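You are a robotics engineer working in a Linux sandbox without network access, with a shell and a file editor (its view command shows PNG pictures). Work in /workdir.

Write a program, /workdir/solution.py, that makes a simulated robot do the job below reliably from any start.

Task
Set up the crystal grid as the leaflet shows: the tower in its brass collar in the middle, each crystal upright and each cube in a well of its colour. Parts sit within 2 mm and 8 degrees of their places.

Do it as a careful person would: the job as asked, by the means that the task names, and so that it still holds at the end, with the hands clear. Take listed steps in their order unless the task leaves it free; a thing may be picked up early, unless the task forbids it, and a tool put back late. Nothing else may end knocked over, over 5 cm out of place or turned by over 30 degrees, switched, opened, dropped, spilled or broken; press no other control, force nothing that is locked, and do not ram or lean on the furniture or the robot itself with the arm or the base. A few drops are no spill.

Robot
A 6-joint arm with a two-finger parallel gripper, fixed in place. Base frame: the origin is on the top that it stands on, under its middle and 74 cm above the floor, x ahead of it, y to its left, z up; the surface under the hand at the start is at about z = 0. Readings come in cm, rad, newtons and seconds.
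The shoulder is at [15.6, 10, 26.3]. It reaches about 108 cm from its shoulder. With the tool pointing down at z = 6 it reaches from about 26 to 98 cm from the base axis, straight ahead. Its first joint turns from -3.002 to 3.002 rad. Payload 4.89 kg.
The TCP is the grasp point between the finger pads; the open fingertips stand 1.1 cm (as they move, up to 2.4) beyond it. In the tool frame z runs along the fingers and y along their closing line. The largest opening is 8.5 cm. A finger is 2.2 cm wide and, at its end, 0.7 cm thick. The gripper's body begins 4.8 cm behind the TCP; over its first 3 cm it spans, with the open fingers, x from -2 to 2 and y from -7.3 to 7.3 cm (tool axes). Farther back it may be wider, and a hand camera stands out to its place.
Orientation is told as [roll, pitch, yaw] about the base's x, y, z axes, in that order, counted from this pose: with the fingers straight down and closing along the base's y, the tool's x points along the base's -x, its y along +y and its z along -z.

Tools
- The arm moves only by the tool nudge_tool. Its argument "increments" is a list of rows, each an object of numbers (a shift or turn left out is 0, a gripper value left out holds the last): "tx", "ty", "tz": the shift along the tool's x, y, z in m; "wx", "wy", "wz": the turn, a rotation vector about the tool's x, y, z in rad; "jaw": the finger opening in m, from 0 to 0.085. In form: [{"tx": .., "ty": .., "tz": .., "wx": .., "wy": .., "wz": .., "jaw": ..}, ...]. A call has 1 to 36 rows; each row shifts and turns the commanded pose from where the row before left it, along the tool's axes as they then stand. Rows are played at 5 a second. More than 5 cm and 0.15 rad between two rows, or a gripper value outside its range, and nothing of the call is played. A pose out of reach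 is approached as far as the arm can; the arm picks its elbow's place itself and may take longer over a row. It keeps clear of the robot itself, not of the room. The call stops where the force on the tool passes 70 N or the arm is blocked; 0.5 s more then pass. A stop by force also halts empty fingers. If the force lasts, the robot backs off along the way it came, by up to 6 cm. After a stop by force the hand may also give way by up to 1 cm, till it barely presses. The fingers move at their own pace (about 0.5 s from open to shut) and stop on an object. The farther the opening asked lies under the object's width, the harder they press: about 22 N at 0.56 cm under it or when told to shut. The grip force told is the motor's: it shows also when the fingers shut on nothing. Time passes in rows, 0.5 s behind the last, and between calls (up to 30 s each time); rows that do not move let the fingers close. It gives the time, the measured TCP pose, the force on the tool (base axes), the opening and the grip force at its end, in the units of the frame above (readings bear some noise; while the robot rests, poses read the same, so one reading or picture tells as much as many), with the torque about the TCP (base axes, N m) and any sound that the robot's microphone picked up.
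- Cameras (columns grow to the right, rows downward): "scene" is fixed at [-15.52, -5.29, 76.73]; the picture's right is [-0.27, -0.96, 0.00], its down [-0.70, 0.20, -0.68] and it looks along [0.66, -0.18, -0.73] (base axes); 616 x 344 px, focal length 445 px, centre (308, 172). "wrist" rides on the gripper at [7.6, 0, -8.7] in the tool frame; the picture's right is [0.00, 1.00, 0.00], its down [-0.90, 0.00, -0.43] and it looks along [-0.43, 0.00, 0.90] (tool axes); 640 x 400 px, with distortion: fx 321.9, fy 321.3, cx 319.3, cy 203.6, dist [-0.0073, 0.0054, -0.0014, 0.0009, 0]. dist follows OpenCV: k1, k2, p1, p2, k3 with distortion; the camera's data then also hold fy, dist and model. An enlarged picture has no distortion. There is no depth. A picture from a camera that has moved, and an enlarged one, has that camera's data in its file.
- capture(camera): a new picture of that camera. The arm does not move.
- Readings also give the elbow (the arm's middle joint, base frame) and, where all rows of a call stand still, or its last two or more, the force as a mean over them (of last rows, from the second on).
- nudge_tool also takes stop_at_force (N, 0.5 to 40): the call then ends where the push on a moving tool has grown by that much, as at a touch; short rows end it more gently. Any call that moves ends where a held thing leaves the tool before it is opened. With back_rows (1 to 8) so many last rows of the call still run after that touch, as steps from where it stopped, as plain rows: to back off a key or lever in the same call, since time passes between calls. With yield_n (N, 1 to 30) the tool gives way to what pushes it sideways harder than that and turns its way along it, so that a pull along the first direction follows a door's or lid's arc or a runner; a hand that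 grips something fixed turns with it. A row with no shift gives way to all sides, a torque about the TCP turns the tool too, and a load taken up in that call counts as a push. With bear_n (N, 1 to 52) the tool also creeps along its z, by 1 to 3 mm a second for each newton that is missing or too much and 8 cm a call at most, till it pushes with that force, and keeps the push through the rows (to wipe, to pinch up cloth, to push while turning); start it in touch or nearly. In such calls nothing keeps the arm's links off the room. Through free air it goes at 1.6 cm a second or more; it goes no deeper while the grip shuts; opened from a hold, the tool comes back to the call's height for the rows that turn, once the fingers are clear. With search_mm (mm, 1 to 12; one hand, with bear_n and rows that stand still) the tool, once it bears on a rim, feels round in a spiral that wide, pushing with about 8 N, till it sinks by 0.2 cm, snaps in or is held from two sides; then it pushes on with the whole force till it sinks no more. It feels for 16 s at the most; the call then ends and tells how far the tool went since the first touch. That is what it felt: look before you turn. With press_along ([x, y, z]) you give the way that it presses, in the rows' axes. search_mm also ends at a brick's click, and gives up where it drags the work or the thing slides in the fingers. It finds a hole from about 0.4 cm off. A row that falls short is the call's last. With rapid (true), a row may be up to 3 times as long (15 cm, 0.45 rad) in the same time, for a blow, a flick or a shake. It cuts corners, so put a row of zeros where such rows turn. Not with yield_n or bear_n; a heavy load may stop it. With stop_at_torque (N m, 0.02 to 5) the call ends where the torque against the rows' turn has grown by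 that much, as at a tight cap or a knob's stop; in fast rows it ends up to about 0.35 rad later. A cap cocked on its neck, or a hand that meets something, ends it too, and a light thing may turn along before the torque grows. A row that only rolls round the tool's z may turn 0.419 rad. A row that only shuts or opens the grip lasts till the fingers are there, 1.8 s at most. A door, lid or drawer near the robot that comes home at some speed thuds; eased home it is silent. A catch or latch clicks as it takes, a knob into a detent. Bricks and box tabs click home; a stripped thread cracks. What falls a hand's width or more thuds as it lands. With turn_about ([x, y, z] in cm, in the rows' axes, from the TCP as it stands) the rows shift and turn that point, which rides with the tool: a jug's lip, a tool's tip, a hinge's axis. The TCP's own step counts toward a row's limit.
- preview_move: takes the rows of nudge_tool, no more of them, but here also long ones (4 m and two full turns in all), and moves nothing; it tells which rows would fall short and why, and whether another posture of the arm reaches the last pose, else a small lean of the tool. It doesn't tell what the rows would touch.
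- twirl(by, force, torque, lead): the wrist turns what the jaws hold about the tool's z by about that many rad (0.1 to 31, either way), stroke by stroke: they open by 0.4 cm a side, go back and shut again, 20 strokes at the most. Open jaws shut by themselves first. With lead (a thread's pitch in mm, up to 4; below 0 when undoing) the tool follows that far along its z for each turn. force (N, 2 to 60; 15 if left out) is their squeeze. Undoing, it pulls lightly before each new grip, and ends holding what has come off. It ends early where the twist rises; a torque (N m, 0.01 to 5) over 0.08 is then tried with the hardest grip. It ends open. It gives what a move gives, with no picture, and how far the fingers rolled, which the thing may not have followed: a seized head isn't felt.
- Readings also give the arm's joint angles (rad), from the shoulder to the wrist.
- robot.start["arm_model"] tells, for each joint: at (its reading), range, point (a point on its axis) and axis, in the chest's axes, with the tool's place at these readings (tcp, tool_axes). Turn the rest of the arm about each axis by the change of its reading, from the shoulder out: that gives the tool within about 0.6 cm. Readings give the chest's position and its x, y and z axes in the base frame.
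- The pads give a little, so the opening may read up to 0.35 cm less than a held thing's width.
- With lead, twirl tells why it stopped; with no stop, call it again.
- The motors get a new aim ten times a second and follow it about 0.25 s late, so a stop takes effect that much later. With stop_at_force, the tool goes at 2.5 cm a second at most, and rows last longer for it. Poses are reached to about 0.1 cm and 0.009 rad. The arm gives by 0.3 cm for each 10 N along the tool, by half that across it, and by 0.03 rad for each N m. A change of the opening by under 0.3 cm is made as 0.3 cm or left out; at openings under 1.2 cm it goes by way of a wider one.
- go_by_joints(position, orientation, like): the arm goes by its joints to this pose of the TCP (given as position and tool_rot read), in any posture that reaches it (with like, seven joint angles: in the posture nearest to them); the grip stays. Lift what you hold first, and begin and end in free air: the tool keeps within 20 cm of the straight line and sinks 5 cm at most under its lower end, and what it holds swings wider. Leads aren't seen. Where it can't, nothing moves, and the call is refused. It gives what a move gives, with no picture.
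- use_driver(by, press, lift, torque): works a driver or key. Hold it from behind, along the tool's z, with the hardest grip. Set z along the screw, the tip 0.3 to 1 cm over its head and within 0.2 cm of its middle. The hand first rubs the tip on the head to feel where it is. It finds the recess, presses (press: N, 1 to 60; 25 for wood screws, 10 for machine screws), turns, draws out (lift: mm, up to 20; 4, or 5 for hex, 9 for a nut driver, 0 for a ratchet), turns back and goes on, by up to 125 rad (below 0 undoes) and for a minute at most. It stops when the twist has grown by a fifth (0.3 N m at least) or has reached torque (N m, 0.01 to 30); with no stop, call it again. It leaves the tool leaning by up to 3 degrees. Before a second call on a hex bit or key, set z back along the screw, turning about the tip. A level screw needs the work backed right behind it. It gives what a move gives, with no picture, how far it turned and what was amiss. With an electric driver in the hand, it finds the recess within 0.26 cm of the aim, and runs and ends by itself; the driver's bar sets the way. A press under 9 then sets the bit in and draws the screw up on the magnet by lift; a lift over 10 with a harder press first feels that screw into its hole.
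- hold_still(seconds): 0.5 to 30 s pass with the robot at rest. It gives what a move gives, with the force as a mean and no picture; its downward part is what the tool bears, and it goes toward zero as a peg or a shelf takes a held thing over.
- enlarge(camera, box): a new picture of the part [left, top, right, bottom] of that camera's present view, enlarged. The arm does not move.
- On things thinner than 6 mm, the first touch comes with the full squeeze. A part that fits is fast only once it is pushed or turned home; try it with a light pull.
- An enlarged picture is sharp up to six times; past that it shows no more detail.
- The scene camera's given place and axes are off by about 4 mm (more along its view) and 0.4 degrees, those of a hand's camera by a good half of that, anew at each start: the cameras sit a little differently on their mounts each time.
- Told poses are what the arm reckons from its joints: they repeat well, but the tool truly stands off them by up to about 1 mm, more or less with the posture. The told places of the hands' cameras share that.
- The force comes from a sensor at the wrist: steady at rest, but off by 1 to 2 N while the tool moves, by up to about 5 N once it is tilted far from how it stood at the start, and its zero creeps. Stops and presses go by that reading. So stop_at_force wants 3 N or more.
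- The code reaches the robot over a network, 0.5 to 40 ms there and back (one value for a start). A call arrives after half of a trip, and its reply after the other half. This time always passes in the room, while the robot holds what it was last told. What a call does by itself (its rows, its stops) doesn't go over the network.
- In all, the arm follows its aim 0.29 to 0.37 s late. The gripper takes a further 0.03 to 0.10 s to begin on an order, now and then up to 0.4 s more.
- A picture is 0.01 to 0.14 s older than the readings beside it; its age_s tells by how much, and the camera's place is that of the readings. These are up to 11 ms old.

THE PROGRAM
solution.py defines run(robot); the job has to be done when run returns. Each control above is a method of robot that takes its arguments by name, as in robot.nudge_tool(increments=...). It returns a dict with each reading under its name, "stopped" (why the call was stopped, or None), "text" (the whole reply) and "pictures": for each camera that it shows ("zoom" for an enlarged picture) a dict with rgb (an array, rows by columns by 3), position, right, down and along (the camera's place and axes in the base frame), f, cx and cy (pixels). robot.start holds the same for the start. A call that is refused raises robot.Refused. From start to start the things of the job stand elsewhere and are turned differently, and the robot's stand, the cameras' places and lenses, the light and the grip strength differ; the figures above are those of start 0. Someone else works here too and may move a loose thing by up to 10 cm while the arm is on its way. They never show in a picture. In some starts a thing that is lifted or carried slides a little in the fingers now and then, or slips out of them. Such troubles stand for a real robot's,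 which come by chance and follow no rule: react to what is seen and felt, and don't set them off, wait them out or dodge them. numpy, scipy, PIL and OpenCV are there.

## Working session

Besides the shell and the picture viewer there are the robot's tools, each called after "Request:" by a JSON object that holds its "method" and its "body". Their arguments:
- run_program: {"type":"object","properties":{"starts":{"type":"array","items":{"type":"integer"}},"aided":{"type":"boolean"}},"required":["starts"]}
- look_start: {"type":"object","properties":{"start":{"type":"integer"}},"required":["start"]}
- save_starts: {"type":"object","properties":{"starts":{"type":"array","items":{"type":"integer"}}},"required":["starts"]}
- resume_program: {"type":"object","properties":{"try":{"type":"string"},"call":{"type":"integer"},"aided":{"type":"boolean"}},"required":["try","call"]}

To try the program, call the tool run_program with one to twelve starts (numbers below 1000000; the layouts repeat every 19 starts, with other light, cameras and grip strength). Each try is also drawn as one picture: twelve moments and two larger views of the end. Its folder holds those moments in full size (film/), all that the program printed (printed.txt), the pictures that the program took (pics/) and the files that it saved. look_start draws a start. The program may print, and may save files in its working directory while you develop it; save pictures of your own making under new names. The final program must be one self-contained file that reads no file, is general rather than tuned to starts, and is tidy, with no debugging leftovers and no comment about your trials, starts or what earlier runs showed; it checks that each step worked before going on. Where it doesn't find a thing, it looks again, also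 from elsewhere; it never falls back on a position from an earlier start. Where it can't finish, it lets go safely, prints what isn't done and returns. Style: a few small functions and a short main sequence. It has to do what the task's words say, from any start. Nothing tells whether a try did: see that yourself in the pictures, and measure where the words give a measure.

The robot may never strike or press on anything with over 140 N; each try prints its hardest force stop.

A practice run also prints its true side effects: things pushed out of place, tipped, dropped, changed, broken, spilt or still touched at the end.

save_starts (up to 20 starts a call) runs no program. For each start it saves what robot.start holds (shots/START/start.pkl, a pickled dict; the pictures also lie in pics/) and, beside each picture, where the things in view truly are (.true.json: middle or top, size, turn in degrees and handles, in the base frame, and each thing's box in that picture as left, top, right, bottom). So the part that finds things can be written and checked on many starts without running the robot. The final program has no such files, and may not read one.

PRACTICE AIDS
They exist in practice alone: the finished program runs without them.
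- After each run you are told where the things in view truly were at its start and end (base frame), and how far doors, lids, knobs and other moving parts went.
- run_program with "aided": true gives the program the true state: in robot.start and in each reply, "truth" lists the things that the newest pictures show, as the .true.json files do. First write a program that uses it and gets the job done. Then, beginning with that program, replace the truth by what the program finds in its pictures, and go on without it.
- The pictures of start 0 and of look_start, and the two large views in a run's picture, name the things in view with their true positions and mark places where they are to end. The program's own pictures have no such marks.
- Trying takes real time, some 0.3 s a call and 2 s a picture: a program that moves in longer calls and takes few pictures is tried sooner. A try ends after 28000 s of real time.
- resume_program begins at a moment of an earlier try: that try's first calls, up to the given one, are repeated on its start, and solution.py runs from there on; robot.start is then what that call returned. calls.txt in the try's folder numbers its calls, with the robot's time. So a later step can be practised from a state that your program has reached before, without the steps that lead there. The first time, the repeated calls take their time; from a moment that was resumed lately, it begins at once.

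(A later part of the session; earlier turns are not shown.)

```bash
cd /workdir; cat shots/1/pics/000_scene.true.json; echo; cat shots/1/pics/000_wrist.true.json; echo; python3 -c "
import json
for s in range(19):
    print(s,sorted(set(t['name'] for t in json.load(open(f'shots/{s}/pics/000_scene.true.json'))['things'])))"
```

```text
{"time_s": 0.0, "things": [{"name": "brass collar", "centre": [19.5, -37.0, 1.7], "size": [5.0, 5.0, 1.6], "yaw": -180.0, "tilt": 0, "foot_top_z": [0.9, 2.5], "box": [438, 174, 462, 197]}, {"name": "white quartz tower", "centre": [77.5, -37.0, 5.1], "size": [3.2, 3.7, 8.4], "yaw": -180.0, "tilt": 0, "foot_top_z": [0.9, 9.3], "box": [201, 105, 221, 129]}, {"name": "purple crystal point", "centre": [33.1, -36.8, 3.4], "size": [2.0, 2.3, 4.9], "yaw": 123.0, "tilt": 0, "foot_top_z": [0.9, 5.8], "box": [388, 163, 399, 176]}, {"name": "pink crystal point", "centre": [23.0, -30.5, 3.4], "size": [2.0, 2.3, 4.9], "yaw": -163.0, "tilt": 0, "foot_top_z": [0.9, 5.8], "box": [424, 201, 437, 213]}, {"name": "purple crystal point", "centre": [85.7, -32.9, 2.5], "size": [2.0, 2.3, 4.9], "yaw": -170.0, "tilt": 0, "foot_top_z": [0.0, 4.9], "box": [169, 120, 182, 134]}, {"name": "pink crystal point", "centre": [64.6, -38.2, 3.4], "size": [2.0, 2.3, 4.9], "yaw": 69.0, "tilt": 0, "foot_top_z": [0.9, 5.8], "box": [261, 122, 271, 136]}, {"name": "purple crystal point", "centre": [64.6, -24.7, 3.4], "size": [2.0, 2.3, 4.9], "yaw": 38.0, "tilt": 0, "foot_top_z": [0.9, 5.8], "box": [242, 176, 254, 188]}, {"name": "pink crystal point", "centre": [8.9, -37.5, 1.0], "size": [2.0, 2.3, 4.9], "yaw": -82.0, "tilt": 90, "foot_top_z": [-0.5, 2.5], "box": [482, 190, 505, 202]}, {"name": "red stone cube", "centre": [15.7, -26.3, 2.0], "size": [2.2, 2.2, 2.2], "yaw": 84.0, "tilt":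 0, "foot_top_z": [0.9, 3.1], "box": [450, 227, 464, 241]}, {"name": "orange stone cube", "centre": [85.8, -23.9, 1.1], "size": [2.2, 2.2, 2.2], "yaw": -83.0, "tilt": 0, "foot_top_z": [0.0, 2.2], "box": [156, 156, 170, 169]}, {"name": "yellow stone cube", "centre": [72.0, -37.9, 2.0], "size": [2.2, 2.2, 2.2], "yaw": -179.0, "tilt": 0, "foot_top_z": [0.9, 3.1], "box": [230, 116, 242, 130]}, {"name": "green stone cube", "centre": [79.0, -24.2, 2.0], "size": [2.2, 2.2, 2.2], "yaw": -167.0, "tilt": 0, "foot_top_z": [0.9, 3.1], "box": [183, 162, 196, 174]}, {"name": "teal stone cube", "centre": [29.9, -21.5, 2.0], "size": [2.2, 2.2, 2.2], "yaw": 21.0, "tilt": 0, "foot_top_z": [0.9, 3.1], "box": [385, 231, 397, 243]}, {"name": "blue stone cube", "centre": [24.7, -37.7, 2.0], "size": [2.2, 2.2, 2.2], "yaw": 67.0, "tilt": 0, "foot_top_z": [0.9, 3.1], "box": [422, 169, 436, 184]}, {"name": "crystal grid leaflet", "centre": [48.5, -58.0, 13.3], "size": [42.0, 19.3, 26.5], "yaw": -180.0, "tilt": 0, "foot_top_z": [0.0, 26.5], "box": [260, 0, 474, 134]}]}
{"time_s": 0.0, "things": [{"name": "brass collar", "centre": [19.5, -37.0, 1.7], "size": [5.0, 5.0, 1.6], "yaw": -180.0, "tilt": 0, "foot_top_z": [0.9, 2.5], "box": [386, 166, 431, 209]}, {"name": "white quartz tower", "centre": [77.5, -37.0, 5.1], "size": [3.2, 3.7, 8.4], "yaw": -180.0, "tilt": 0, "foot_top_z": [0.9, 9.3]}, {"name": "purple crystal point", "centre": [33.1, -36.8, 3.4], "size": [2.0, 2.3, 4.9], "yaw": 123.0, "tilt": 0, "foot_top_z": [0.9, 5.8], "box": [389, 268, 411, 297]}, {"name": "pink crystal point", "centre": [23.0, -30.5, 3.4], "size": [2.0, 2.3, 4.9], "yaw": -163.0, "tilt": 0, "foot_top_z": [0.9, 5.8], "box": [445, 203, 474, 232]}, {"name": "purple crystal point", "centre": [85.7, -32.9, 2.5], "size": [2.0,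 2.3, 4.9], "yaw": -170.0, "tilt": 0, "foot_top_z": [0.0, 4.9]}, {"name": "pink crystal point", "centre": [64.6, -38.2, 3.4], "size": [2.0, 2.3, 4.9], "yaw": 69.0, "tilt": 0, "foot_top_z": [0.9, 5.8]}, {"name": "purple crystal point", "centre": [64.6, -24.7, 3.4], "size": [2.0, 2.3, 4.9], "yaw": 38.0, "tilt": 0, "foot_top_z": [0.9, 5.8]}, {"name": "pink crystal point", "centre": [8.9, -37.5, 1.0], "size": [2.0, 2.3, 4.9], "yaw": -82.0, "tilt": 90, "foot_top_z": [-0.5, 2.5], "box": [403, 72, 424, 120]}, {"name": "red stone cube", "centre": [15.7, -26.3, 2.0], "size": [2.2, 2.2, 2.2], "yaw": 84.0, "tilt": 0, "foot_top_z": [0.9, 3.1], "box": [489, 147, 522, 171]}, {"name": "orange stone cube", "centre": [85.8, -23.9, 1.1], "size": [2.2, 2.2, 2.2], "yaw": -83.0, "tilt": 0, "foot_top_z": [0.0, 2.2]}, {"name": "yellow stone cube", "centre": [72.0, -37.9, 2.0], "size": [2.2, 2.2, 2.2], "yaw": -179.0, "tilt": 0, "foot_top_z": [0.9, 3.1]}, {"name": "green stone cube", "centre": [79.0, -24.2, 2.0], "size": [2.2, 2.2, 2.2], "yaw": -167.0, "tilt": 0, "foot_top_z": [0.9, 3.1]}, {"name": "teal stone cube", "centre": [29.9, -21.5, 2.0], "size": [2.2, 2.2, 2.2], "yaw": 21.0, "tilt": 0, "foot_top_z": [0.9, 3.1], "box": [500, 247, 526, 273]}, {"name": "blue stone cube", "centre": [24.7, -37.7, 2.0], "size": [2.2, 2.2, 2.2], "yaw": 67.0, "tilt": 0, "foot_top_z": [0.9, 3.1], "box": [385, 213, 412, 240]}, {"name": "crystal grid leaflet", "centre": [48.5, -58.0, 13.3], "size": [42.0, 19.3, 26.5], "yaw": -180.0, "tilt": 0, "foot_top_z": [0.0, 26.5], "box": [167, 236, 315, 407]}]}
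0 ['blue stone cube', 'brass collar', 'crystal grid board', 'crystal grid plate', 'green stone cube', 'orange stone cube', 'pink crystal point', 'purple crystal point', 'red stone cube', 'teal stone cube', 'white quartz tower', 'yellow stone cube']
1 ['blue stone cube', 'brass collar', 'crystal grid leaflet', 'green stone cube', 'orange stone cube', 'pink crystal point', 'purple crystal point', 'red stone cube', 'teal stone cube', 'white quartz tower', 'yellow stone cube']
2 ['blue stone cube', 'brass collar', 'crystal grid leaflet', 'crystal grid plate', 'green stone cube', 'orange stone cube', 'pink crystal point', 'purple crystal point', 'red stone cube', 'teal stone cube', 'white quartz tower', 'yellow stone cube']
3 ['blue stone cube', 'brass collar', 'green stone cube', 'orange stone cube', 'pink crystal point', 'purple crystal point', 'red stone cube', 'teal stone cube', 'white quartz tower', 'yellow stone cube']
4 ['blue stone cube', 'brass collar', 'crystal grid board', 'crystal grid plate', 'green stone cube', 'orange stone cube', 'pink crystal point', 'purple crystal point', 'red stone cube', 'teal stone cube', 'white quartz tower', 'yellow stone cube']
5 ['brass collar', 'crystal grid board', 'crystal grid plate', 'green stone cube', 'orange stone cube', 'pink crystal point', 'purple crystal point', 'red stone cube', 'white quartz tower', 'yellow stone cube']
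6 ['blue stone cube', 'brass collar', 'green stone cube', 'pink crystal point', 'purple crystal point', 'red stone cube', 'teal stone cube', 'white quartz tower', 'yellow stone cube']
7 ['blue stone cube', 'brass collar', 'crystal grid leaflet', 'green stone cube', 'orange stone cube', 'pink crystal point', 'purple crystal point', 'red stone cube', 'teal stone cube', 'white quartz tower', 'yellow stone cube']
8 ['blue stone cube', 'brass collar', 'crystal grid board', 'crystal grid plate', 'green stone cube', 'orange stone cube', 'pink crystal point', 'purple crystal point', 'red stone cube', 'teal stone cube', 'white quartz tower', 'yellow stone cube']
9 ['blue stone cube', 'brass collar', 'crystal grid leaflet', 'crystal grid plate', 'green stone cube', 'orange stone cube', 'pink crystal point', 'purple crystal point', 'red stone cube', 'teal stone cube', 'white quartz tower', 'yellow stone cube']
10 ['blue stone cube', 'brass collar', 'crystal grid board', 'crystal grid plate', 'green stone cube', 'orange stone cube', 'pink crystal point', 'purple crystal point', 'red stone cube', 'teal stone cube', 'white quartz tower', 'yellow stone cube']
11 ['blue stone cube', 'brass collar', 'crystal grid leaflet', 'crystal grid plate', 'green stone cube', 'orange stone cube', 'pink crystal point', 'purple crystal point', 'red stone cube', 'teal stone cube', 'white quartz tower', 'yellow stone cube']
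12 ['blue stone cube', 'brass collar', 'crystal grid leaflet', 'crystal grid plate', 'green stone cube', 'orange stone cube', 'pink crystal point', 'purple crystal point', 'red stone cube', 'teal stone cube', 'white quartz tower', 'yellow stone cube']
13 ['blue stone cube', 'brass collar', 'crystal grid board', 'crystal grid plate', 'green stone cube', 'orange stone cube', 'pink crystal point', 'purple crystal point', 'red stone cube', 'teal stone cube', 'white quartz tower', 'yellow stone cube']
14 ['blue stone cube', 'brass collar', 'crystal grid board', 'crystal grid plate', 'green stone cube', 'orange stone cube', 'pink crystal point', 'purple crystal point', 'red stone cube', 'teal stone cube', 'white quartz tower', 'yellow stone cube']
15 ['blue stone cube', 'brass collar', 'green stone cube', 'orange stone cube', 'pink crystal point', 'purple crystal point', 'red stone cube', 'teal stone cube', 'white quartz tower', 'yellow stone cube']
16 ['blue stone cube', 'brass collar', 'crystal grid board', 'crystal grid leaflet', 'crystal grid plate', 'green stone cube', 'orange stone cube', 'pink crystal point', 'purple crystal point', 'red stone cube', 'teal stone cube', 'white quartz tower', 'yellow stone cube']
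17 ['blue stone cube', 'brass collar', 'crystal grid leaflet', 'crystal grid plate', 'green stone cube', 'orange stone cube', 'pink crystal point', 'purple crystal point', 'red stone cube', 'teal stone cube', 'white quartz tower', 'yellow stone cube']
18 ['blue stone cube', 'brass collar', 'crystal grid leaflet', 'crystal grid plate', 'green stone cube', 'orange stone cube', 'pink crystal point', 'purple crystal point', 'red stone cube', 'teal stone cube', 'white quartz tower', 'yellow stone cube']
```

```bash
cd /workdir; cat > tab.py <<'E'
import json, numpy as np
for s in range(19):
    T={}
    for c in ('scene','wrist'):
        for t in json.load(open(f'shots/{s}/pics/000_{c}.true.json'))['things']:
            T[(t['name'],tuple(t['centre']))]=t
    T=list(T.values())
    big=[t for t in T if 'grid' in t['name']]
    print('==',s,len(T)-len(big),[(t['name'][13:],t['centre'],t['yaw']) for t in big])
    b=[t for t in big if 'leaflet' not in t['name']]
    if b: c=np.array(b[0]['centre'][:2]);a=np.radians(b[0]['yaw'])
    elif big:
        a=np.radians(big[0]['yaw']);c=np.array(big[0]['centre'][:2])+24*np.array([np.sin(a),-np.cos(a)])
    else: a=0;c=np.zeros(2)
    R=np.array([[np.cos(a),-np.sin(a)],[np.sin(a),np.cos(a)]])
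    print('   base in board frame',np.round(R.T@(-c),1))
    for t in T:
        if t in big: continue
        l=R.T@(np.array(t['centre'][:2])-c)
        print('   %-22s'%t['name'],t['centre'],'r=%.0f'%np.hypot(*t['centre'][:2]),'loc',np.round(l,1),'yaw',t['yaw'],'tilt',t['tilt'],t['foot_top_z'], '***' if t['tilt'] else '', [k for k in t if k not in ('name','centre','size','yaw','tilt','foot_top_z','box')] or '')
E
python3 tab.py > view/truth.txt; grep -E "==|base|\*\*\*" view/truth.txt; grep -oE "r=[0-9]+" view/truth.txt | cut -c3- | sort -n | uniq -c | sed -n '1,8p;$p'
```

```text
== 0 14 [('plate', [48.5, -34.0, 1.8], 180.0), ('board', [48.5, -34.0, 0.5], 180.0)]
   base in board frame [ 48.5 -34. ]
   orange stone cube      [74.1, -20.1, 1.7] r=77 loc [-25.6 -13.9] yaw -135.0 tilt 30 [-0.1, 3.4] *** 
== 1 14 [('leaflet', [48.5, -58.0, 13.3], -180.0)]
   base in board frame [ 48.5 -34. ]
   pink crystal point     [8.9, -37.5, 1.0] r=39 loc [39.6  3.5] yaw -82.0 tilt 90 [-0.5, 2.5] *** 
== 2 14 [('plate', [48.5, -34.0, 1.8], -180.0), ('leaflet', [48.5, -58.0, 13.3], -180.0)]
   base in board frame [ 48.5 -34. ]
   white quartz tower     [89.9, -33.9, 1.6] r=96 loc [-41.4  -0.1] yaw 94.0 tilt 90 [-0.8, 4.0] *** 
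   red stone cube         [10.7, -29.8, 1.1] r=32 loc [37.8 -4.2] yaw 100.0 tilt 90 [0.0, 2.2] *** 
== 3 13 []
   base in board frame [0. 0.]
== 4 14 [('plate', [58.3, 10.3, 1.8], -135.0), ('board', [58.3, 10.3, 0.5], -135.0)]
   base in board frame [ 48.5 -33.9]
   brass collar           [34.7, -18.9, 1.4] r=40 loc [37.3  4. ] yaw -137.0 tilt 14 [0.0, 2.8] *** 
== 5 11 [('plate', [48.5, -34.0, 1.8], -180.0), ('board', [48.5, -34.0, 0.5], -180.0)]
   base in board frame [ 48.5 -34. ]
   purple crystal point   [81.5, -17.9, 1.0] r=83 loc [-33.  -16.1] yaw 0.0 tilt 90 [-0.5, 2.5] *** 
   pink crystal point     [9.5, -30.5, 1.0] r=32 loc [39.  -3.5] yaw 113.0 tilt 90 [0.0, 2.0] *** 
== 6 13 []
   base in board frame [0. 0.]
   yellow stone cube      [35.9, 42.3, 1.1] r=55 loc [35.9 42.3] yaw -22.0 tilt 90 [0.0, 2.2] *** 
   blue stone cube        [23.7, -24.4, 1.1] r=34 loc [ 23.7 -24.4] yaw -59.0 tilt 90 [0.0, 2.2] *** 
== 7 14 [('leaflet', [48.5, -58.0, 13.3], 180.0)]
   base in board frame [ 48.5 -34. ]
   teal stone cube        [9.8, -38.7, 1.1] r=40 loc [38.7  4.7] yaw 9.0 tilt 90 [0.0, 2.2] *** 
== 8 14 [('plate', [43.5, -39.0, 1.8], -180.0), ('board', [43.5, -39.0, 0.5], -180.0)]
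   base in board frame [ 43.5 -39. ]
   purple crystal point   [72.4, -22.9, 1.0] r=76 loc [-28.9 -16.1] yaw -172.0 tilt 90 [-0.5, 2.5] *** 
== 9 14 [('leaflet', [64.7, -24.4, 13.3], -135.0), ('plate', [47.7, -7.4, 1.8], -135.0)]
   base in board frame [ 28.5 -39. ]
   red stone cube         [16.2, -31.0, 1.1] r=35 loc [39.  -5.6] yaw -113.0 tilt 90 [0.0, 2.2] *** 
   green stone cube       [74.1, 21.2, 1.1] r=77 loc [-38.9  -1.6] yaw 168.0 tilt 90 [0.0, 2.2] *** 
== 10 14 [('plate', [51.3, -3.9, 1.8], -135.0), ('board', [51.3, -3.9, 0.5], -135.0)]
   base in board frame [ 33.5 -39. ]
   pink crystal point     [21.6, -30.6, 1.0] r=37 loc [39.9 -2.1] yaw -30.0 tilt 90 [-0.5, 2.5] *** 
== 11 14 [('leaflet', [43.5, -63.0, 13.3], -180.0), ('plate', [43.5, -39.0, 1.8], -180.0)]
   base in board frame [ 43.5 -39. ]
   purple crystal point   [65.1, -23.1, 1.0] r=69 loc [-21.6 -15.9] yaw -88.0 tilt 90 [0.0, 2.0] *** 
   red stone cube         [16.9, -24.0, 1.1] r=29 loc [ 26.6 -15. ] yaw 52.0 tilt 90 [0.0, 2.2] *** 
   green stone cube       [80.7, -35.1, 1.6] r=88 loc [-37.2  -3.9] yaw 56.0 tilt 28 [-0.1, 3.2] *** 
== 12 14 [('leaflet', [48.5, -58.0, 13.3], 180.0), ('plate', [48.5, -34.0, 1.8], 180.0)]
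   base in board frame [ 48.5 -34. ]
   blue stone cube        [11.3, -28.6, 1.6] r=31 loc [37.2 -5.4] yaw 136.0 tilt 24 [-0.1, 3.2] *** 
== 13 14 [('plate', [39.0, -16.5, 1.8], -90.0), ('board', [39.0, -16.5, 0.5], -90.0)]
   base in board frame [-16.5 -39. ]
   blue stone cube        [38.9, -55.0, 1.1] r=67 loc [38.5 -0.1] yaw -13.0 tilt 90 [0.0, 2.2] *** 
== 14 14 [('plate', [43.5, -39.0, 1.8], -180.0), ('board', [43.5, -39.0, 0.5], -180.0)]
   base in board frame [ 43.5 -39. ]
   purple crystal point   [83.0, -31.5, 1.0] r=89 loc [-39.5  -7.5] yaw 179.0 tilt 90 [0.0, 2.0] *** 
== 15 14 []
   base in board frame [0. 0.]
== 16 13 [('leaflet', [56.2, 32.9, 13.3], -45.0), ('plate', [39.2, 15.9, 1.8], -45.0), ('board', [39.2, 15.9, 0.5], -45.0)]
   base in board frame [-16.5 -39. ]
== 17 14 [('leaflet', [48.5, -58.0, 13.3], 180.0), ('plate', [48.5, -34.0, 1.8], 180.0)]
   base in board frame [ 48.5 -34. ]
   red stone cube         [9.9, -35.7, 1.1] r=37 loc [38.6  1.7] yaw 61.0 tilt 90 [0.0, 2.2] *** 
   green stone cube       [87.1, -29.6, 1.1] r=92 loc [-38.6  -4.4] yaw 161.0 tilt 90 [0.0, 2.2] *** 
== 18 14 [('leaflet', [49.1, 39.9, 13.3], -45.0), ('plate', [32.2, 23.0, 1.8], -45.0)]
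   base in board frame [ -6.5 -39. ]
   orange stone cube      [-0.6, 42.6, 1.6] r=43 loc [-37.1  -9.3] yaw -92.0 tilt 26 [-0.1, 3.3] *** 
   teal stone cube        [61.8, -2.2, 1.1] r=62 loc [38.7  3.1] yaw -45.0 tilt 90 [0.0, 2.2] *** 
      1 28
      3 29
      2 30
      5 31
      5 32
      3 33
      9 34
     12 35
      1 96
```

```bash
cd /workdir; cat > solution.py <<'E'
import time, pickle
import numpy as np
from scipy.spatial.transform import Rotation as Rot
R0=np.diag([-1.,1.,-1.])
def pose(r): return np.array(r['position'],float), Rot.from_euler('xyz',r['tool_rot']).as_matrix()@R0
def down(yaw,tilt=0): return Rot.from_euler('z',yaw).as_matrix()@R0@Rot.from_euler('y',tilt).as_matrix()
def rows(p,R,q,S,jaw=None):
    rv=Rot.from_matrix(R.T@S).as_rotvec()
    n=int(max(1,np.ceil(np.linalg.norm(q-p)/4.5),np.ceil(np.linalg.norm(rv)/0.14)))
    out=[]
    for i in range(n):
        Ri=R@Rot.from_rotvec(rv*i/n).as_matrix()
        t=Ri.T@(q-p)/n/100
        d=dict(tx=t[0],ty=t[1],tz=t[2],wx=rv[0]/n,wy=rv[1]/n,wz=rv[2]/n)
        if jaw is not None:d['jaw']=jaw
        out.append({k:float(v) for k,v in d.items()})
    return out
def run(robot):
    r=robot.start
    print([m for m in dir(robot) if not m.startswith('_')])
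    print(r.keys()); print(r.get('truth'))
    def go(q,S,jaw=None):
        nonlocal r
        t=time.time()
        r=robot.nudge_tool(increments=rows(*pose(r),np.array(q,float),S,jaw))
        print('GO',q,'real',time.time()-t,list(r['pictures']),r['text'])
        for c,p in r['pictures'].items(): print(c,{k:v for k,v in p.items() if k!='rgb'})
    def zoom(box,cam='wrist'):
        t=time.time()
        z=robot.enlarge(camera=cam,box=box)
        print('ZOOM',box,time.time()-t,z['text'],{k:(v if k!='rgb' else v.shape) for k,v in z['pictures']['zoom'].items()})
    print(robot.preview_move(increments=[dict(tx=-0.3),dict(tx=0.9)]))
    # leaflet
    go([48.5,-40,24],down(-np.pi/2,np.radians(25)))
    t=time.time();c=robot.capture(camera='wrist');print('CAP',time.time()-t,c['text'],c.keys())
    go([48.5,-40,24],down(-np.pi/2,np.radians(-25)))
    for b in ([100,0,320,140],[210,0,430,140],[320,0,540,140],[100,120,320,260],[210,120,430,260],[320,120,540,260],[100,240,540,400]): zoom(b)
    go([48.5,-34,16],down(0,np.radians(25)))
    zoom([120,0,520,400]); zoom([240,140,400,260])
    go([25,-30,14],down(0))
    zoom([160,50,480,250])
    go([75,-30,16],down(0))
    zoom([160,50,480,250])
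    go([75,-30,16],down(0),0.02)
    go([75,-30,16],down(0),0.0)
    print(robot.hold_still(seconds=0.5))
E
```

```text
(no output)
```

Request:
{"method": "run_program", "body": {"starts": [0], "aided": true}}

```text
start 0: the program ran to its end; ended at 17 s after 21 calls; force stops 0; side effects: none; picture: runs/002_start0/film.png
truly, at the start (base frame, cm): brass collar middle [24.9, -38.3, 1.7], turned -12.0 degrees; white quartz tower middle [73.5, -30.7, 5.1], turned -58.0 degrees; purple crystal point middle [30.0, -29.3, 3.4], turned 45.0 degrees; pink crystal point middle [17.4, -29.0, 3.4], turned 130.0 degrees; purple crystal point middle [81.9, -29.8, 3.4], turned 14.0 degrees; pink crystal point middle [64.4, -36.1, 3.4], turned 137.0 degrees; purple crystal point middle [72.8, -37.0, 3.4], turned 82.0 degrees; pink crystal point middle [13.5, -36.1, 3.4], turned 145.0 degrees; red stone cube middle [22.1, -29.2, 2.0], turned 159.0 degrees; orange stone cube middle [74.1, -20.1, 1.7], turned -135.0 degrees; yellow stone cube middle [81.1, -24.3, 2.0], turned 51.0 degrees; green stone cube middle [83.5, -35.4, 2.0], turned -40.0 degrees; teal stone cube middle [31.7, -21.2, 2.0], turned 73.0 degrees; blue stone cube middle [25.0, -24.2, 2.0], turned -145.0 degrees; crystal grid plate middle [48.5, -34.0, 1.8], turned 180.0 degrees; crystal grid board middle [48.5, -34.0, 0.5], turned 180.0 degrees
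truly, at the end (base frame, cm): brass collar middle [24.9, -38.3, 1.7], turned -12.0 degrees; white quartz tower middle [73.5, -30.7, 5.1], turned -58.0 degrees; purple crystal point middle [30.0, -29.3, 3.4], turned 45.0 degrees; pink crystal point middle [17.4, -29.0, 3.4], turned 130.0 degrees; purple crystal point middle [81.9, -29.8, 3.4], turned 14.0 degrees; pink crystal point middle [64.4, -36.1, 3.4], turned 137.0 degrees; purple crystal point middle [72.8, -37.0, 3.4], turned 82.0 degrees; pink crystal point middle [13.5, -36.1, 3.4], turned 145.0 degrees; red stone cube middle [22.1, -29.2, 2.0], turned 159.0 degrees; orange stone cube middle [74.1, -20.1, 1.7], turned -135.0 degrees; yellow stone cube middle [81.1, -24.3, 2.0], turned 51.0 degrees; green stone cube middle [83.5, -35.4, 2.0], turned -40.0 degrees; teal stone cube middle [31.7, -21.2, 2.0], turned 73.0 degrees; blue stone cube middle [25.0, -24.2, 2.0], turned -145.0 degrees; crystal grid plate middle [48.5, -34.0, 1.8], turned 180.0 degrees; crystal grid board middle [48.5, -34.0, 0.5], turned 180.0 degrees
'moment': [-0.02, 0.01, -0.01], 'grip_width': 0.0, 'grip_force': 17.2, 'joint angles': [-0.59, 0.745, 0.0, 1.285, 2.032, 1.569, -0.583], 'elbow': [30.4, -15.39, 57.51], 'chest position': [-0.01, -0.01, 26.3], 'chest axes': [[1.0, 0.0, 0.0], [0.0, 1.0, 0.0], [0.0, 0.0, 1.0]], 'truth': [{'name': 'brass collar', 'centre': [24.9, -38.3, 1.7], 'size': [5.0, 5.0, 1.6], 'yaw': -12.0, 'tilt': 0, 'foot_top_z': [0.9, 2.5]}, {'name': 'white quartz tower', 'centre': [73.5, -30.7, 5.1], 'size': [3.2, 3.7, 8.4], 'yaw': -58.0, 'tilt': 0, 'foot_top_z': [0.9, 9.3]}, {'name': 'purple crystal point', 'centre': [30.0, -29.3, 3.4], 'size': [2.0, 2.3, 4.9], 'yaw': 45.0, 'tilt': 0, 'foot_top_z': [0.9, 5.8]},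 {'name': 'pink crystal point', 'centre': [17.4, -29.0, 3.4], 'size': [2.0, 2.3, 4.9], 'yaw': 130.0, 'tilt': 0, 'foot_top_z': [0.9, 5.8]}, {'name': 'purple crystal point', 'centre': [81.9, -29.8, 3.4], 'size': [2.0, 2.3, 4.9], 'yaw': 14.0, 'tilt': 0, 'foot_top_z': [0.9, 5.8]}, {'name': 'pink crystal point', 'centre': [64.4, -36.1, 3.4], 'size': [2.0, 2.3, 4.9], 'yaw': 137.0, 'tilt': 0, 'foot_top_z': [0.9, 5.8]}, {'name': 'purple crystal point', 'centre': [72.8, -37.0, 3.4], 'size': [2.0, 2.3, 4.9], 'yaw': 82.0, 'tilt': 0, 'foot_top_z': [0.9, 5.8]}, {'name': 'pink crystal point', 'centre': [13.5, -36.1, 3.4], 'size': [2.0, 2.3, 4.9], 'yaw': 145.0, 'tilt': 0, 'foot_top_z': [0.9, 5.8]}, {'name': 'red stone cube', 'centre': [22.1, -29.2, 2.0], 'size': [2.2, 2.2, 2.2], 'yaw': 159.0, 'tilt': 0, 'foot_top_z': [0.9, 3.1]}, {'name': 'orange stone cube', 'centre': [74.1, -20.1, 1.7], 'size': [2.2, 2.2, 2.2], 'yaw': -135.0, 'tilt': 30, 'foot_top_z': [-0.1, 3.4]}, {'name': 'yellow stone cube', 'centre': [81.1, -24.3, 2.0], 'size': [2.2, 2.2, 2.2], 'yaw': 51.0, 'tilt': 0, 'foot_top_z': [0.9, 3.1]}, {'name': 'green stone cube', 'centre': [83.5, -35.4, 2.0], 'size': [2.2, 2.2, 2.2], 'yaw': -40.0, 'tilt': 0, 'foot_top_z': [0.9, 3.1]}, {'name': 'teal stone cube', 'centre': [31.7, -21.2, 2.0], 'size': [2.2, 2.2, 2.2], 'yaw': 73.0, 'tilt': 0, 'foot_top_z': [0.9, 3.1]}, {'name': 'blue stone cube', 'centre': [25.0, -24.2, 2.0], 'size': [2.2, 2.2, 2.2], 'yaw': -145.0, 'tilt': 0, 'foot_top_z': [0.9, 3.1]}, {'name': 'crystal grid plate', 'centre': [48.5, -34.0, 1.8], 'size': [24.8, 24.8, 1.8], 'yaw': 180.0, 'tilt': 0, 'foot_top_z': [0.9, 2.7]}, {'name': 'crystal grid board', 'centre': [48.5, -34.0, 0.5], 'size': [72.0, 26.0, 0.9], 'yaw': 180.0, 'tilt': 0, 'foot_top_z': [0.0, 0.9]}], 'pictures':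 {}}
```

```bash
cd /workdir; ls runs/002_start0 runs/002_start0/pics; cat runs/002_start0/calls.txt | cut -c1-200; cut -c1-600 runs/002_start0/printed.txt | grep -v "^truth" | head -150
```

```text
runs/002_start0:
calls.txt
film
film.png
pics
printed.txt
solution.py

runs/002_start0/pics:
000_scene.json
000_scene.png
000_wrist.json
000_wrist.png
003_wrist.json
003_wrist.png
006_zoom.json
006_zoom.png
007_zoom.json
007_zoom.png
008_zoom.json
008_zoom.png
009_zoom.json
009_zoom.png
010_zoom.json
010_zoom.png
011_zoom.json
011_zoom.png
012_zoom.json
012_zoom.png
014_zoom.json
014_zoom.png
015_zoom.json
015_zoom.png
018_zoom.json
018_zoom.png
020_zoom.json
020_zoom.png
1 0.0 s preview_move
2 3.0 s nudge_tool
3 3.1 s capture
4 5.1 s nudge_tool
5 5.1 s enlarge
6 5.2 s enlarge
7 5.2 s enlarge
8 5.2 s enlarge
9 5.2 s enlarge
10 5.3 s enlarge
11 5.3 s enlarge
12 8.5 s nudge_tool
13 8.6 s enlarge
14 8.6 s enlarge
15 10.4 s nudge_tool
16 10.4 s enlarge
17 13.5 s nudge_tool
18 13.5 s enlarge
19 14.9 s nudge_tool
20 16.3 s nudge_tool
21 17.4 s hold_still
['Refused', 'start']
dict_keys(['stopped', 'text', 'clock', 'position', 'tool_rot', 'ft_force', 'moment', 'grip_width', 'grip_force', 'joint angles', 'elbow', 'chest position', 'chest axes', 'truth', 'pictures', 'arm_model'])
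[{'name': 'brass collar', 'centre': [24.9, -38.3, 1.7], 'size': [5.0, 5.0, 1.6], 'yaw': -12.0, 'tilt': 0, 'foot_top_z': [0.9, 2.5]}, {'name': 'white quartz tower', 'centre': [73.5, -30.7, 5.1], 'size': [3.2, 3.7, 8.4], 'yaw': -58.0, 'tilt': 0, 'foot_top_z': [0.9, 9.3]}, {'name': 'purple crystal point', 'centre': [30.0, -29.3, 3.4], 'size': [2.0, 2.3, 4.9], 'yaw': 45.0, 'tilt': 0, 'foot_top_z': [0.9, 5.8]}, {'name': 'pink crystal point', 'centre': [17.4, -29.0, 3.4], 'size': [2.0, 2.3, 4.9], 'yaw': 130.0, 'tilt': 0, 'foot_top_z': [0.9, 5.8]}, {'name': 'purple crystal point', 'centre': [81.9, -2
{'stopped': None, 'text': "would fall short: row 2 (row 2: the arm would meet the robot's body; short by 12.0 cm and 0.0 rad; no clear posture reaches the last pose from here)", 'would fall short': "row 2 (row 2: the arm would meet the robot's body; short by 12.0 cm and 0.0 rad; no clear posture reaches the last pose from here)", 'truth': [{'name': 'brass collar', 'centre': [24.9, -38.3, 1.7], 'size': [5.0, 5.0, 1.6], 'yaw': -12.0, 'tilt': 0, 'foot_top_z': [0.9, 2.5]}, {'name': 'white quartz tower', 'centre': [73.5, -30.7, 5.1], 'size': [3.2, 3.7, 8.4], 'yaw': -58.0, 'tilt': 0, 'foot_top_z': [
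GO [48.5, -40, 24] real 2.2663328647613525 [] clock: 3.0
position: [48.53, -39.97, 23.98]
tool_rot: [-0.005, 0.437, -1.571]
ft_force: [0.3, 0.8, -0.4]
moment: [-0.09, 0.04, 0.04]
grip_width: 8.53
grip_force: 0.1
joint angles: [-1.072, 0.461, 0.0, 1.492, 1.562, 1.372, 0.459]
elbow: [15.71, -16.32, 64.39]
joints allow a turn about the tool's z of: [2.443, -3.491]
chest position: [-0.01, -0.01, 26.3]
chest axes: [[1.0, -0.0001, 0.0], [0.0001, 1.0, 0.0], [0.0, 0.0, 1.0]]
CAP 1.1628870964050293 taken dict_keys(['stopped', 'text', 'taken', 'truth', 'pictures'])
GO [48.5, -40, 24] real 1.6029942035675049 [] clock: 5.1
position: [48.5, -40.01, 23.94]
tool_rot: [0.005, -0.438, -1.576]
ft_force: [0.5, 0.0, 0.1]
moment: [0.02, 0.04, -0.06]
grip_width: 8.53
grip_force: 0.0
joint angles: [-0.873, 0.25, 0.0, 2.014, 2.611, 1.843, 0.653]
elbow: [13.29, -7.59, 67.5]
joints allow a turn about the tool's z of: [2.269, -3.665]
chest position: [-0.01, -0.01, 26.3]
chest axes: [[1.0, 0.0, 0.0], [0.0, 1.0, 0.0], [0.0, 0.0, 1.0]]
ZOOM [100, 0, 320, 140] 1.4692683219909668 2.83 times; it has an f, cx and cy of its own {'position': array([ 48.51, -29.43,  28.62]), 'right': array([ 1.    , -0.002 ,  0.0053]), 'down': array([-0.0054, -0.6346,  0.7728]), 'along': array([ 0.0019, -0.7729, -0.6346]), 'f': 910.1, 'cx': 630.1, 'cy': 576.7, 'age_s': 0.039, 'rgb': (397, 640, 3)}
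ZOOM [210, 0, 430, 140] 0.7929608821868896 2.83 times; it has an f, cx and cy of its own {'position': array([ 48.51, -29.43,  28.62]), 'right': array([ 1.    , -0.0019,  0.0052]), 'down': array([-0.0053, -0.6345,  0.7729]), 'along': array([ 0.0018, -0.7729, -0.6345]), 'f': 910.1, 'cx': 318.4, 'cy': 576.7, 'age_s': 0.036, 'rgb': (397, 640, 3)}
ZOOM [320, 0, 540, 140] 0.7329931259155273 2.83 times; it has an f, cx and cy of its own {'position': array([ 48.51, -29.43,  28.61]), 'right': array([ 1.    , -0.0019,  0.0051]), 'down': array([-0.0052, -0.6344,  0.773 ]), 'along': array([ 0.0017, -0.773 , -0.6344]), 'f': 910.1, 'cx': 7.1, 'cy': 576.2, 'age_s': 0.032, 'rgb': (397, 640, 3)}
ZOOM [100, 120, 320, 260] 0.7487170696258545 2.82 times; it has an f, cx and cy of its own {'position': array([ 48.51, -29.42,  28.61]), 'right': array([ 1.    , -0.0019,  0.005 ]), 'down': array([-0.0052, -0.6344,  0.773 ]), 'along': array([ 0.0017, -0.773 , -0.6344]), 'f': 907.4, 'cx': 629.6, 'cy': 236.1, 'age_s': 0.029, 'rgb': (397, 640, 3)}
ZOOM [210, 120, 430, 260] 0.7263352870941162 2.82 times; it has an f, cx and cy of its own {'position': array([ 48.51, -29.42,  28.61]), 'right': array([ 1.    , -0.0019,  0.0049]), 'down': array([-0.0051, -0.6344,  0.773 ]), 'along': array([ 0.0016, -0.773 , -0.6344]), 'f': 909.0, 'cx': 318.3, 'cy': 236.5, 'age_s': 0.025, 'rgb': (397, 640, 3)}
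ZOOM [320, 120, 540, 260] 0.647953987121582 2.82 times; it has an f, cx and cy of its own {'position': array([ 48.51, -29.42,  28.61]), 'right': array([ 1.    , -0.002 ,  0.0048]), 'down': array([-0.005 , -0.6344,  0.773 ]), 'along': array([ 0.0015, -0.773 , -0.6344]), 'f': 909.0, 'cx': 7.0, 'cy': 236.3, 'age_s': 0.022, 'rgb': (397, 640, 3)}
ZOOM [100, 240, 540, 400] 0.6866111755371094 1.45 times; it has an f, cx and cy of its own {'position': array([ 48.51, -29.42,  28.62]), 'right': array([ 1.    , -0.002 ,  0.0047]), 'down': array([-0.005 , -0.6344,  0.773 ]), 'along': array([ 0.0015, -0.773 , -0.6344]), 'f': 466.3, 'cx': 319.6, 'cy': 100.1, 'age_s': 0.029, 'rgb': (397, 640, 3)}
GO [48.5, -34, 16] real 2.2091493606567383 [] clock: 8.5
position: [48.53, -34.0, 16.09]
tool_rot: [0.002, 0.433, -0.002]
ft_force: [1.5, -0.9, -0.7]
moment: [0.14, 0.17, -0.09]
grip_width: 8.53
grip_force: 0.1
joint angles: [-0.789, 0.485, 0.0, 1.703, 1.873, 1.871, -0.74]
elbow: [20.49, -13.6, 63.88]
joints allow a turn about the tool's z of: [3.665, -2.269]
chest position: [-0.01, -0.01, 26.3]
chest axes: [[1.0, 0.0, 0.0], [0.0, 1.0, 0.0], [0.0, 0.0, 1.0]]
ZOOM [120, 0, 520, 400] 1.225947618484497 0.99 times; it has an f, cx and cy of its own {'position': array([ 45.33, -33.93,  27.2 ]), 'right': array([1.8e-03, 1.0e+00, 9.0e-04]), 'down': array([ 0.9999, -0.0018,  0.0121]), 'along': array([ 1.210e-02,  9.000e-04, -9.999e-01]), 'f': 317.6, 'cx': 319.7, 'cy': 201.2, 'age_s': 0.03, 'rgb': (397, 640, 3)}
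ZOOM [240, 140, 400, 260] 0.9505031108856201 3.30 times; it has an f, cx and cy of its own {'position': array([ 45.33, -33.93,  27.2 ]), 'right': array([2.e-03, 1.e+00, 9.e-04]), 'down': array([ 0.9999, -0.002 ,  0.0121]), 'along': array([ 1.210e-02,  9.000e-04, -9.999e-01]), 'f': 1061.1, 'cx': 317.7, 'cy': 210.0, 'age_s': 0.026, 'rgb': (397, 640, 3)}
GO [25, -30, 14] real 1.4079487323760986 [] clock: 10.4
position: [24.91, -30.01, 13.98]
tool_rot: [-0.002, 0.0, 0.002]
ft_force: [0.2, 0.3, 0.3]
moment: [-0.03, 0.03, 0.02]
grip_width: 8.53
grip_force: 0.1
joint angles: [-1.396, -0.04, 0.0, 2.506, 2.468, 1.571, -1.398]
elbow: [6.4, 1.8, 68.8]
joints allow a turn about the tool's z of: [4.363, -1.571]
chest position: [-0.01, -0.01, 26.3]
chest axes: [[1.0, 0.0, 0.0], [0.0, 1.0, 0.0], [0.0, 0.0, 1.0]]
ZOOM [160, 50, 480, 250] 1.2118210792541504 1.98 times; it has an f, cx and cy of its own {'position': array([ 17.37, -29.97,  22.74]), 'right': array([-2.3e-03,  1.0e+00, -9.0e-04]), 'down': array([0.9028, 0.0025, 0.4301]), 'along': array([ 4.301e-01,  2.000e-04, -9.028e-01]), 'f': 636.4, 'cx': 318.9, 'cy': 304.3, 'age_s': 0.034, 'rgb': (397, 640, 3)}
GO [75, -30, 16] real 2.1003339290618896 [] clock: 13.5
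position: [75.07, -30.0, 15.89]
tool_rot: [0.0, 0.009, 0.002]
ft_force: [0.1, 0.3, 0.2]
moment: [-0.05, 0.0, 0.0]
grip_width: 8.53
grip_force: 0.1
joint angles: [-0.586, 0.752, 0.0, 1.271, 2.016, 1.576, -0.588]
elbow: [30.61, -15.51, 57.3]
joints allow a turn about the tool's z of: [3.491, -2.443]
chest position: [-0.01, -0.01, 26.3]
chest axes: [[1.0, 0.0001, 0.0], [-0.0001, 1.0, 0.0], [0.0, 0.0, 1.0]]
ZOOM [160, 50, 480, 250] 0.9522366523742676 1.98 times; it has an f, cx and cy of its own {'position': array([ 67.58, -29.97,  24.67]), 'right': array([-1.9e-03,  1.0e+00, -2.0e-04]), 'down': array([0.9062, 0.0019, 0.4227]), 'along': array([ 4.227e-01,  6.000e-04, -9.062e-01]), 'f': 636.4, 'cx': 318.9, 'cy': 304.3, 'age_s': 0.036, 'rgb': (397, 640, 3)}
GO [75, -30, 16] real 0.6962399482727051 [] clock: 14.9
position: [74.97, -30.05, 15.97]
tool_rot: [0.0, -0.002, 0.002]
ft_force: [0.6, -0.1, -0.1]
moment: [0.01, 0.07, -0.01]
grip_width: 2.0
grip_force: 0.0
joint angles: [-0.59, 0.745, 0.0, 1.285, 2.032, 1.569, -0.592]
elbow: [30.3, -15.5, 57.5]
joints allow a turn about the tool's z of: [3.491, -2.443]
chest position: [-0.01, -0.01, 26.3]
chest axes: [[1.0, 0.0, 0.0], [0.0, 1.0, 0.0], [0.0, 0.0, 1.0]]
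GO [75, -30, 16] real 0.7384824752807617 [] clock: 16.3
position: [74.99, -29.97, 15.98]
tool_rot: [0.0, -0.002, -0.007]
ft_force: [0.0, 0.0, 0.3]
moment: [0.0, -0.02, 0.0]
grip_width: 0.0
grip_force: 16.8
joint angles: [-0.59, 0.745, 0.0, 1.285, 2.032, 1.569, -0.583]
elbow: [30.4, -15.39, 57.51]
joints allow a turn about the tool's z of: [3.491, -2.443]
chest position: [-0.01, -0.01, 26.3]
chest axes: [[1.0, 0.0, 0.0], [0.0, 1.0, 0.0], [0.0, 0.0, 1.0]]
{'stopped': None, 'text': 'clock: 17.4\nposition: [74.99, -29.97, 15.98]\ntool_rot: [0.0, -0.002, -0.007]\nft_force: [0.2, 0.2, -0.1]\nmean force: [0.23, 0.07, 0.14]\nmoment: [-0.02, 0.01, -0.01]\ngrip_width: 0.0\ngrip_force: 17.2\njoint angles: [-0.59, 0.745, 0.0, 1.285, 2.032, 1.569, -0.583]\nelbow: [30.4, -15.39, 57.51]\nchest position: [-0.01, -0.01, 26.3]\nchest axes: [[1.0, 0.0, 0.0], [0.0, 1.0, 0.0], [0.0, 0.0, 1.0]]', 'clock': 17.4, 'position': [74.99, -29.97, 15.98], 'tool_rot': [0.0, -0.002, -0.007], 'ft_force': [0.2, 0.2, -0.1], 'mean force': [0.23, 0.07, 0.14], 'moment': [-0.02, 0.
```

View /workdir/runs/002_start0/film.png

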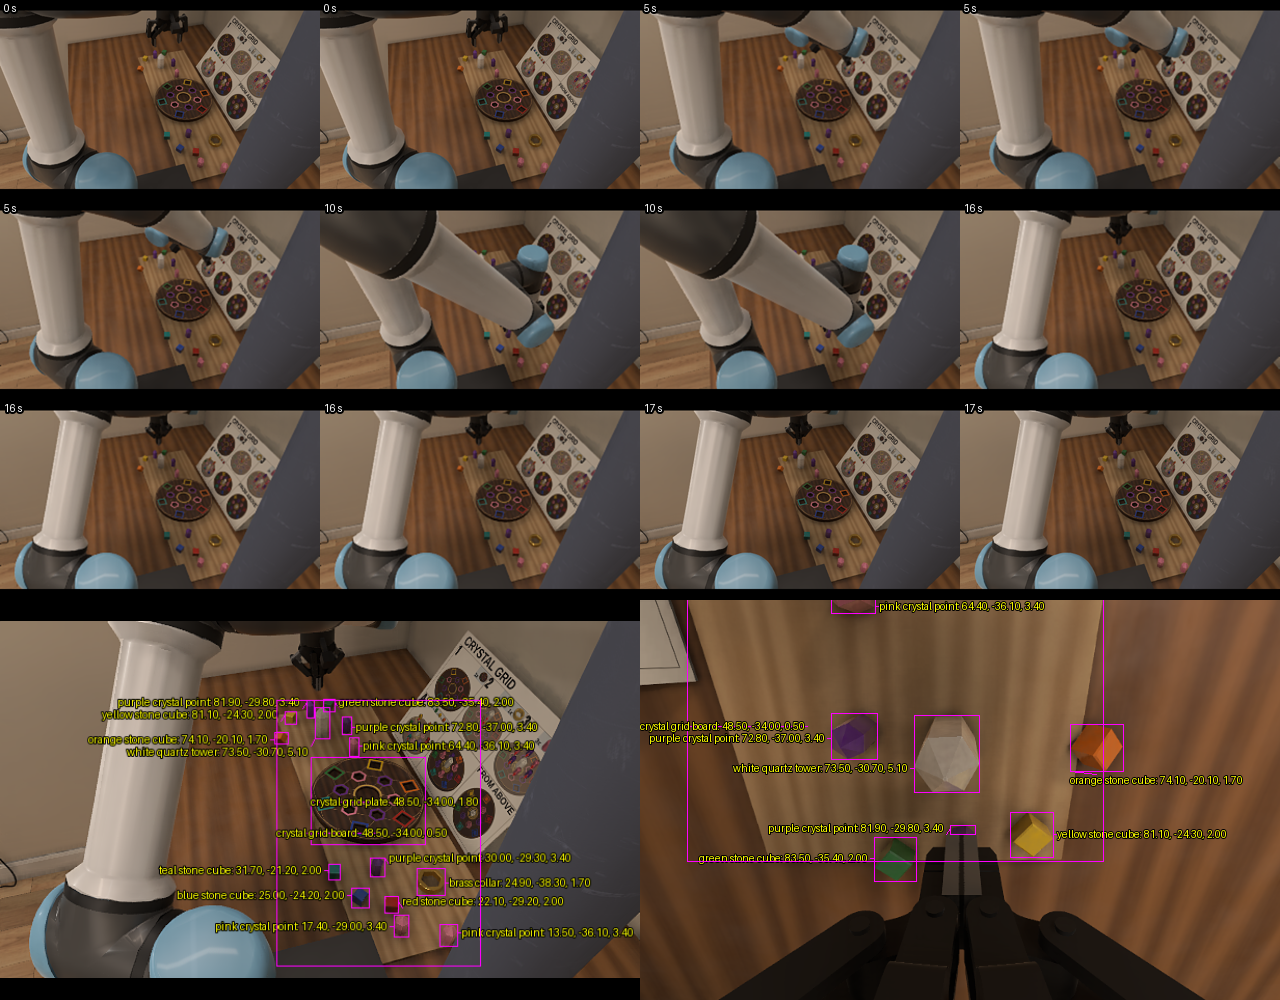

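```bash
cd /workdir; cat > mont.py <<'E'
import sys, cv2, numpy as np
def mont(files,out,cols=3,scale=1.0,label=True):
    ims=[]
    for f in files:
        a=cv2.imread(f) if isinstance(f,str) else f
        c=np.zeros((400,640,3),np.uint8); 
        if a.shape[0]>400 or a.shape[1]>640:
            s=min(400/a.shape[0],640/a.shape[1]); a=cv2.resize(a,None,fx=s,fy=s,interpolation=cv2.INTER_AREA)
        c[:a.shape[0],:a.shape[1]]=a
        if label and isinstance(f,str): cv2.putText(c,f.split('/')[-1][:-4],(4,16),0,0.55,(0,255,255),1)
        ims.append(c)
    while len(ims)%cols: ims.append(ims[0]*0)
    g=np.vstack([np.hstack(ims[i:i+cols]) for i in range(0,len(ims),cols)])
    if scale!=1: g=cv2.resize(g,None,fx=scale,fy=scale,interpolation=cv2.INTER_AREA)
    cv2.imwrite(out,g)
if __name__=='__main__':
    mont(sys.argv[3:],sys.argv[1],int(sys.argv[2]))
E
python3 mont.py view/m1.png 3 runs/002_start0/pics/00[6-9]_zoom.png runs/002_start0/pics/01[012]_zoom.png runs/002_start0/pics/003_wrist.png;  python3 mont.py view/m2.png 2 runs/002_start0/pics/01[458]_zoom.png runs/002_start0/pics/020_zoom.png
```

```text
(no output)
```

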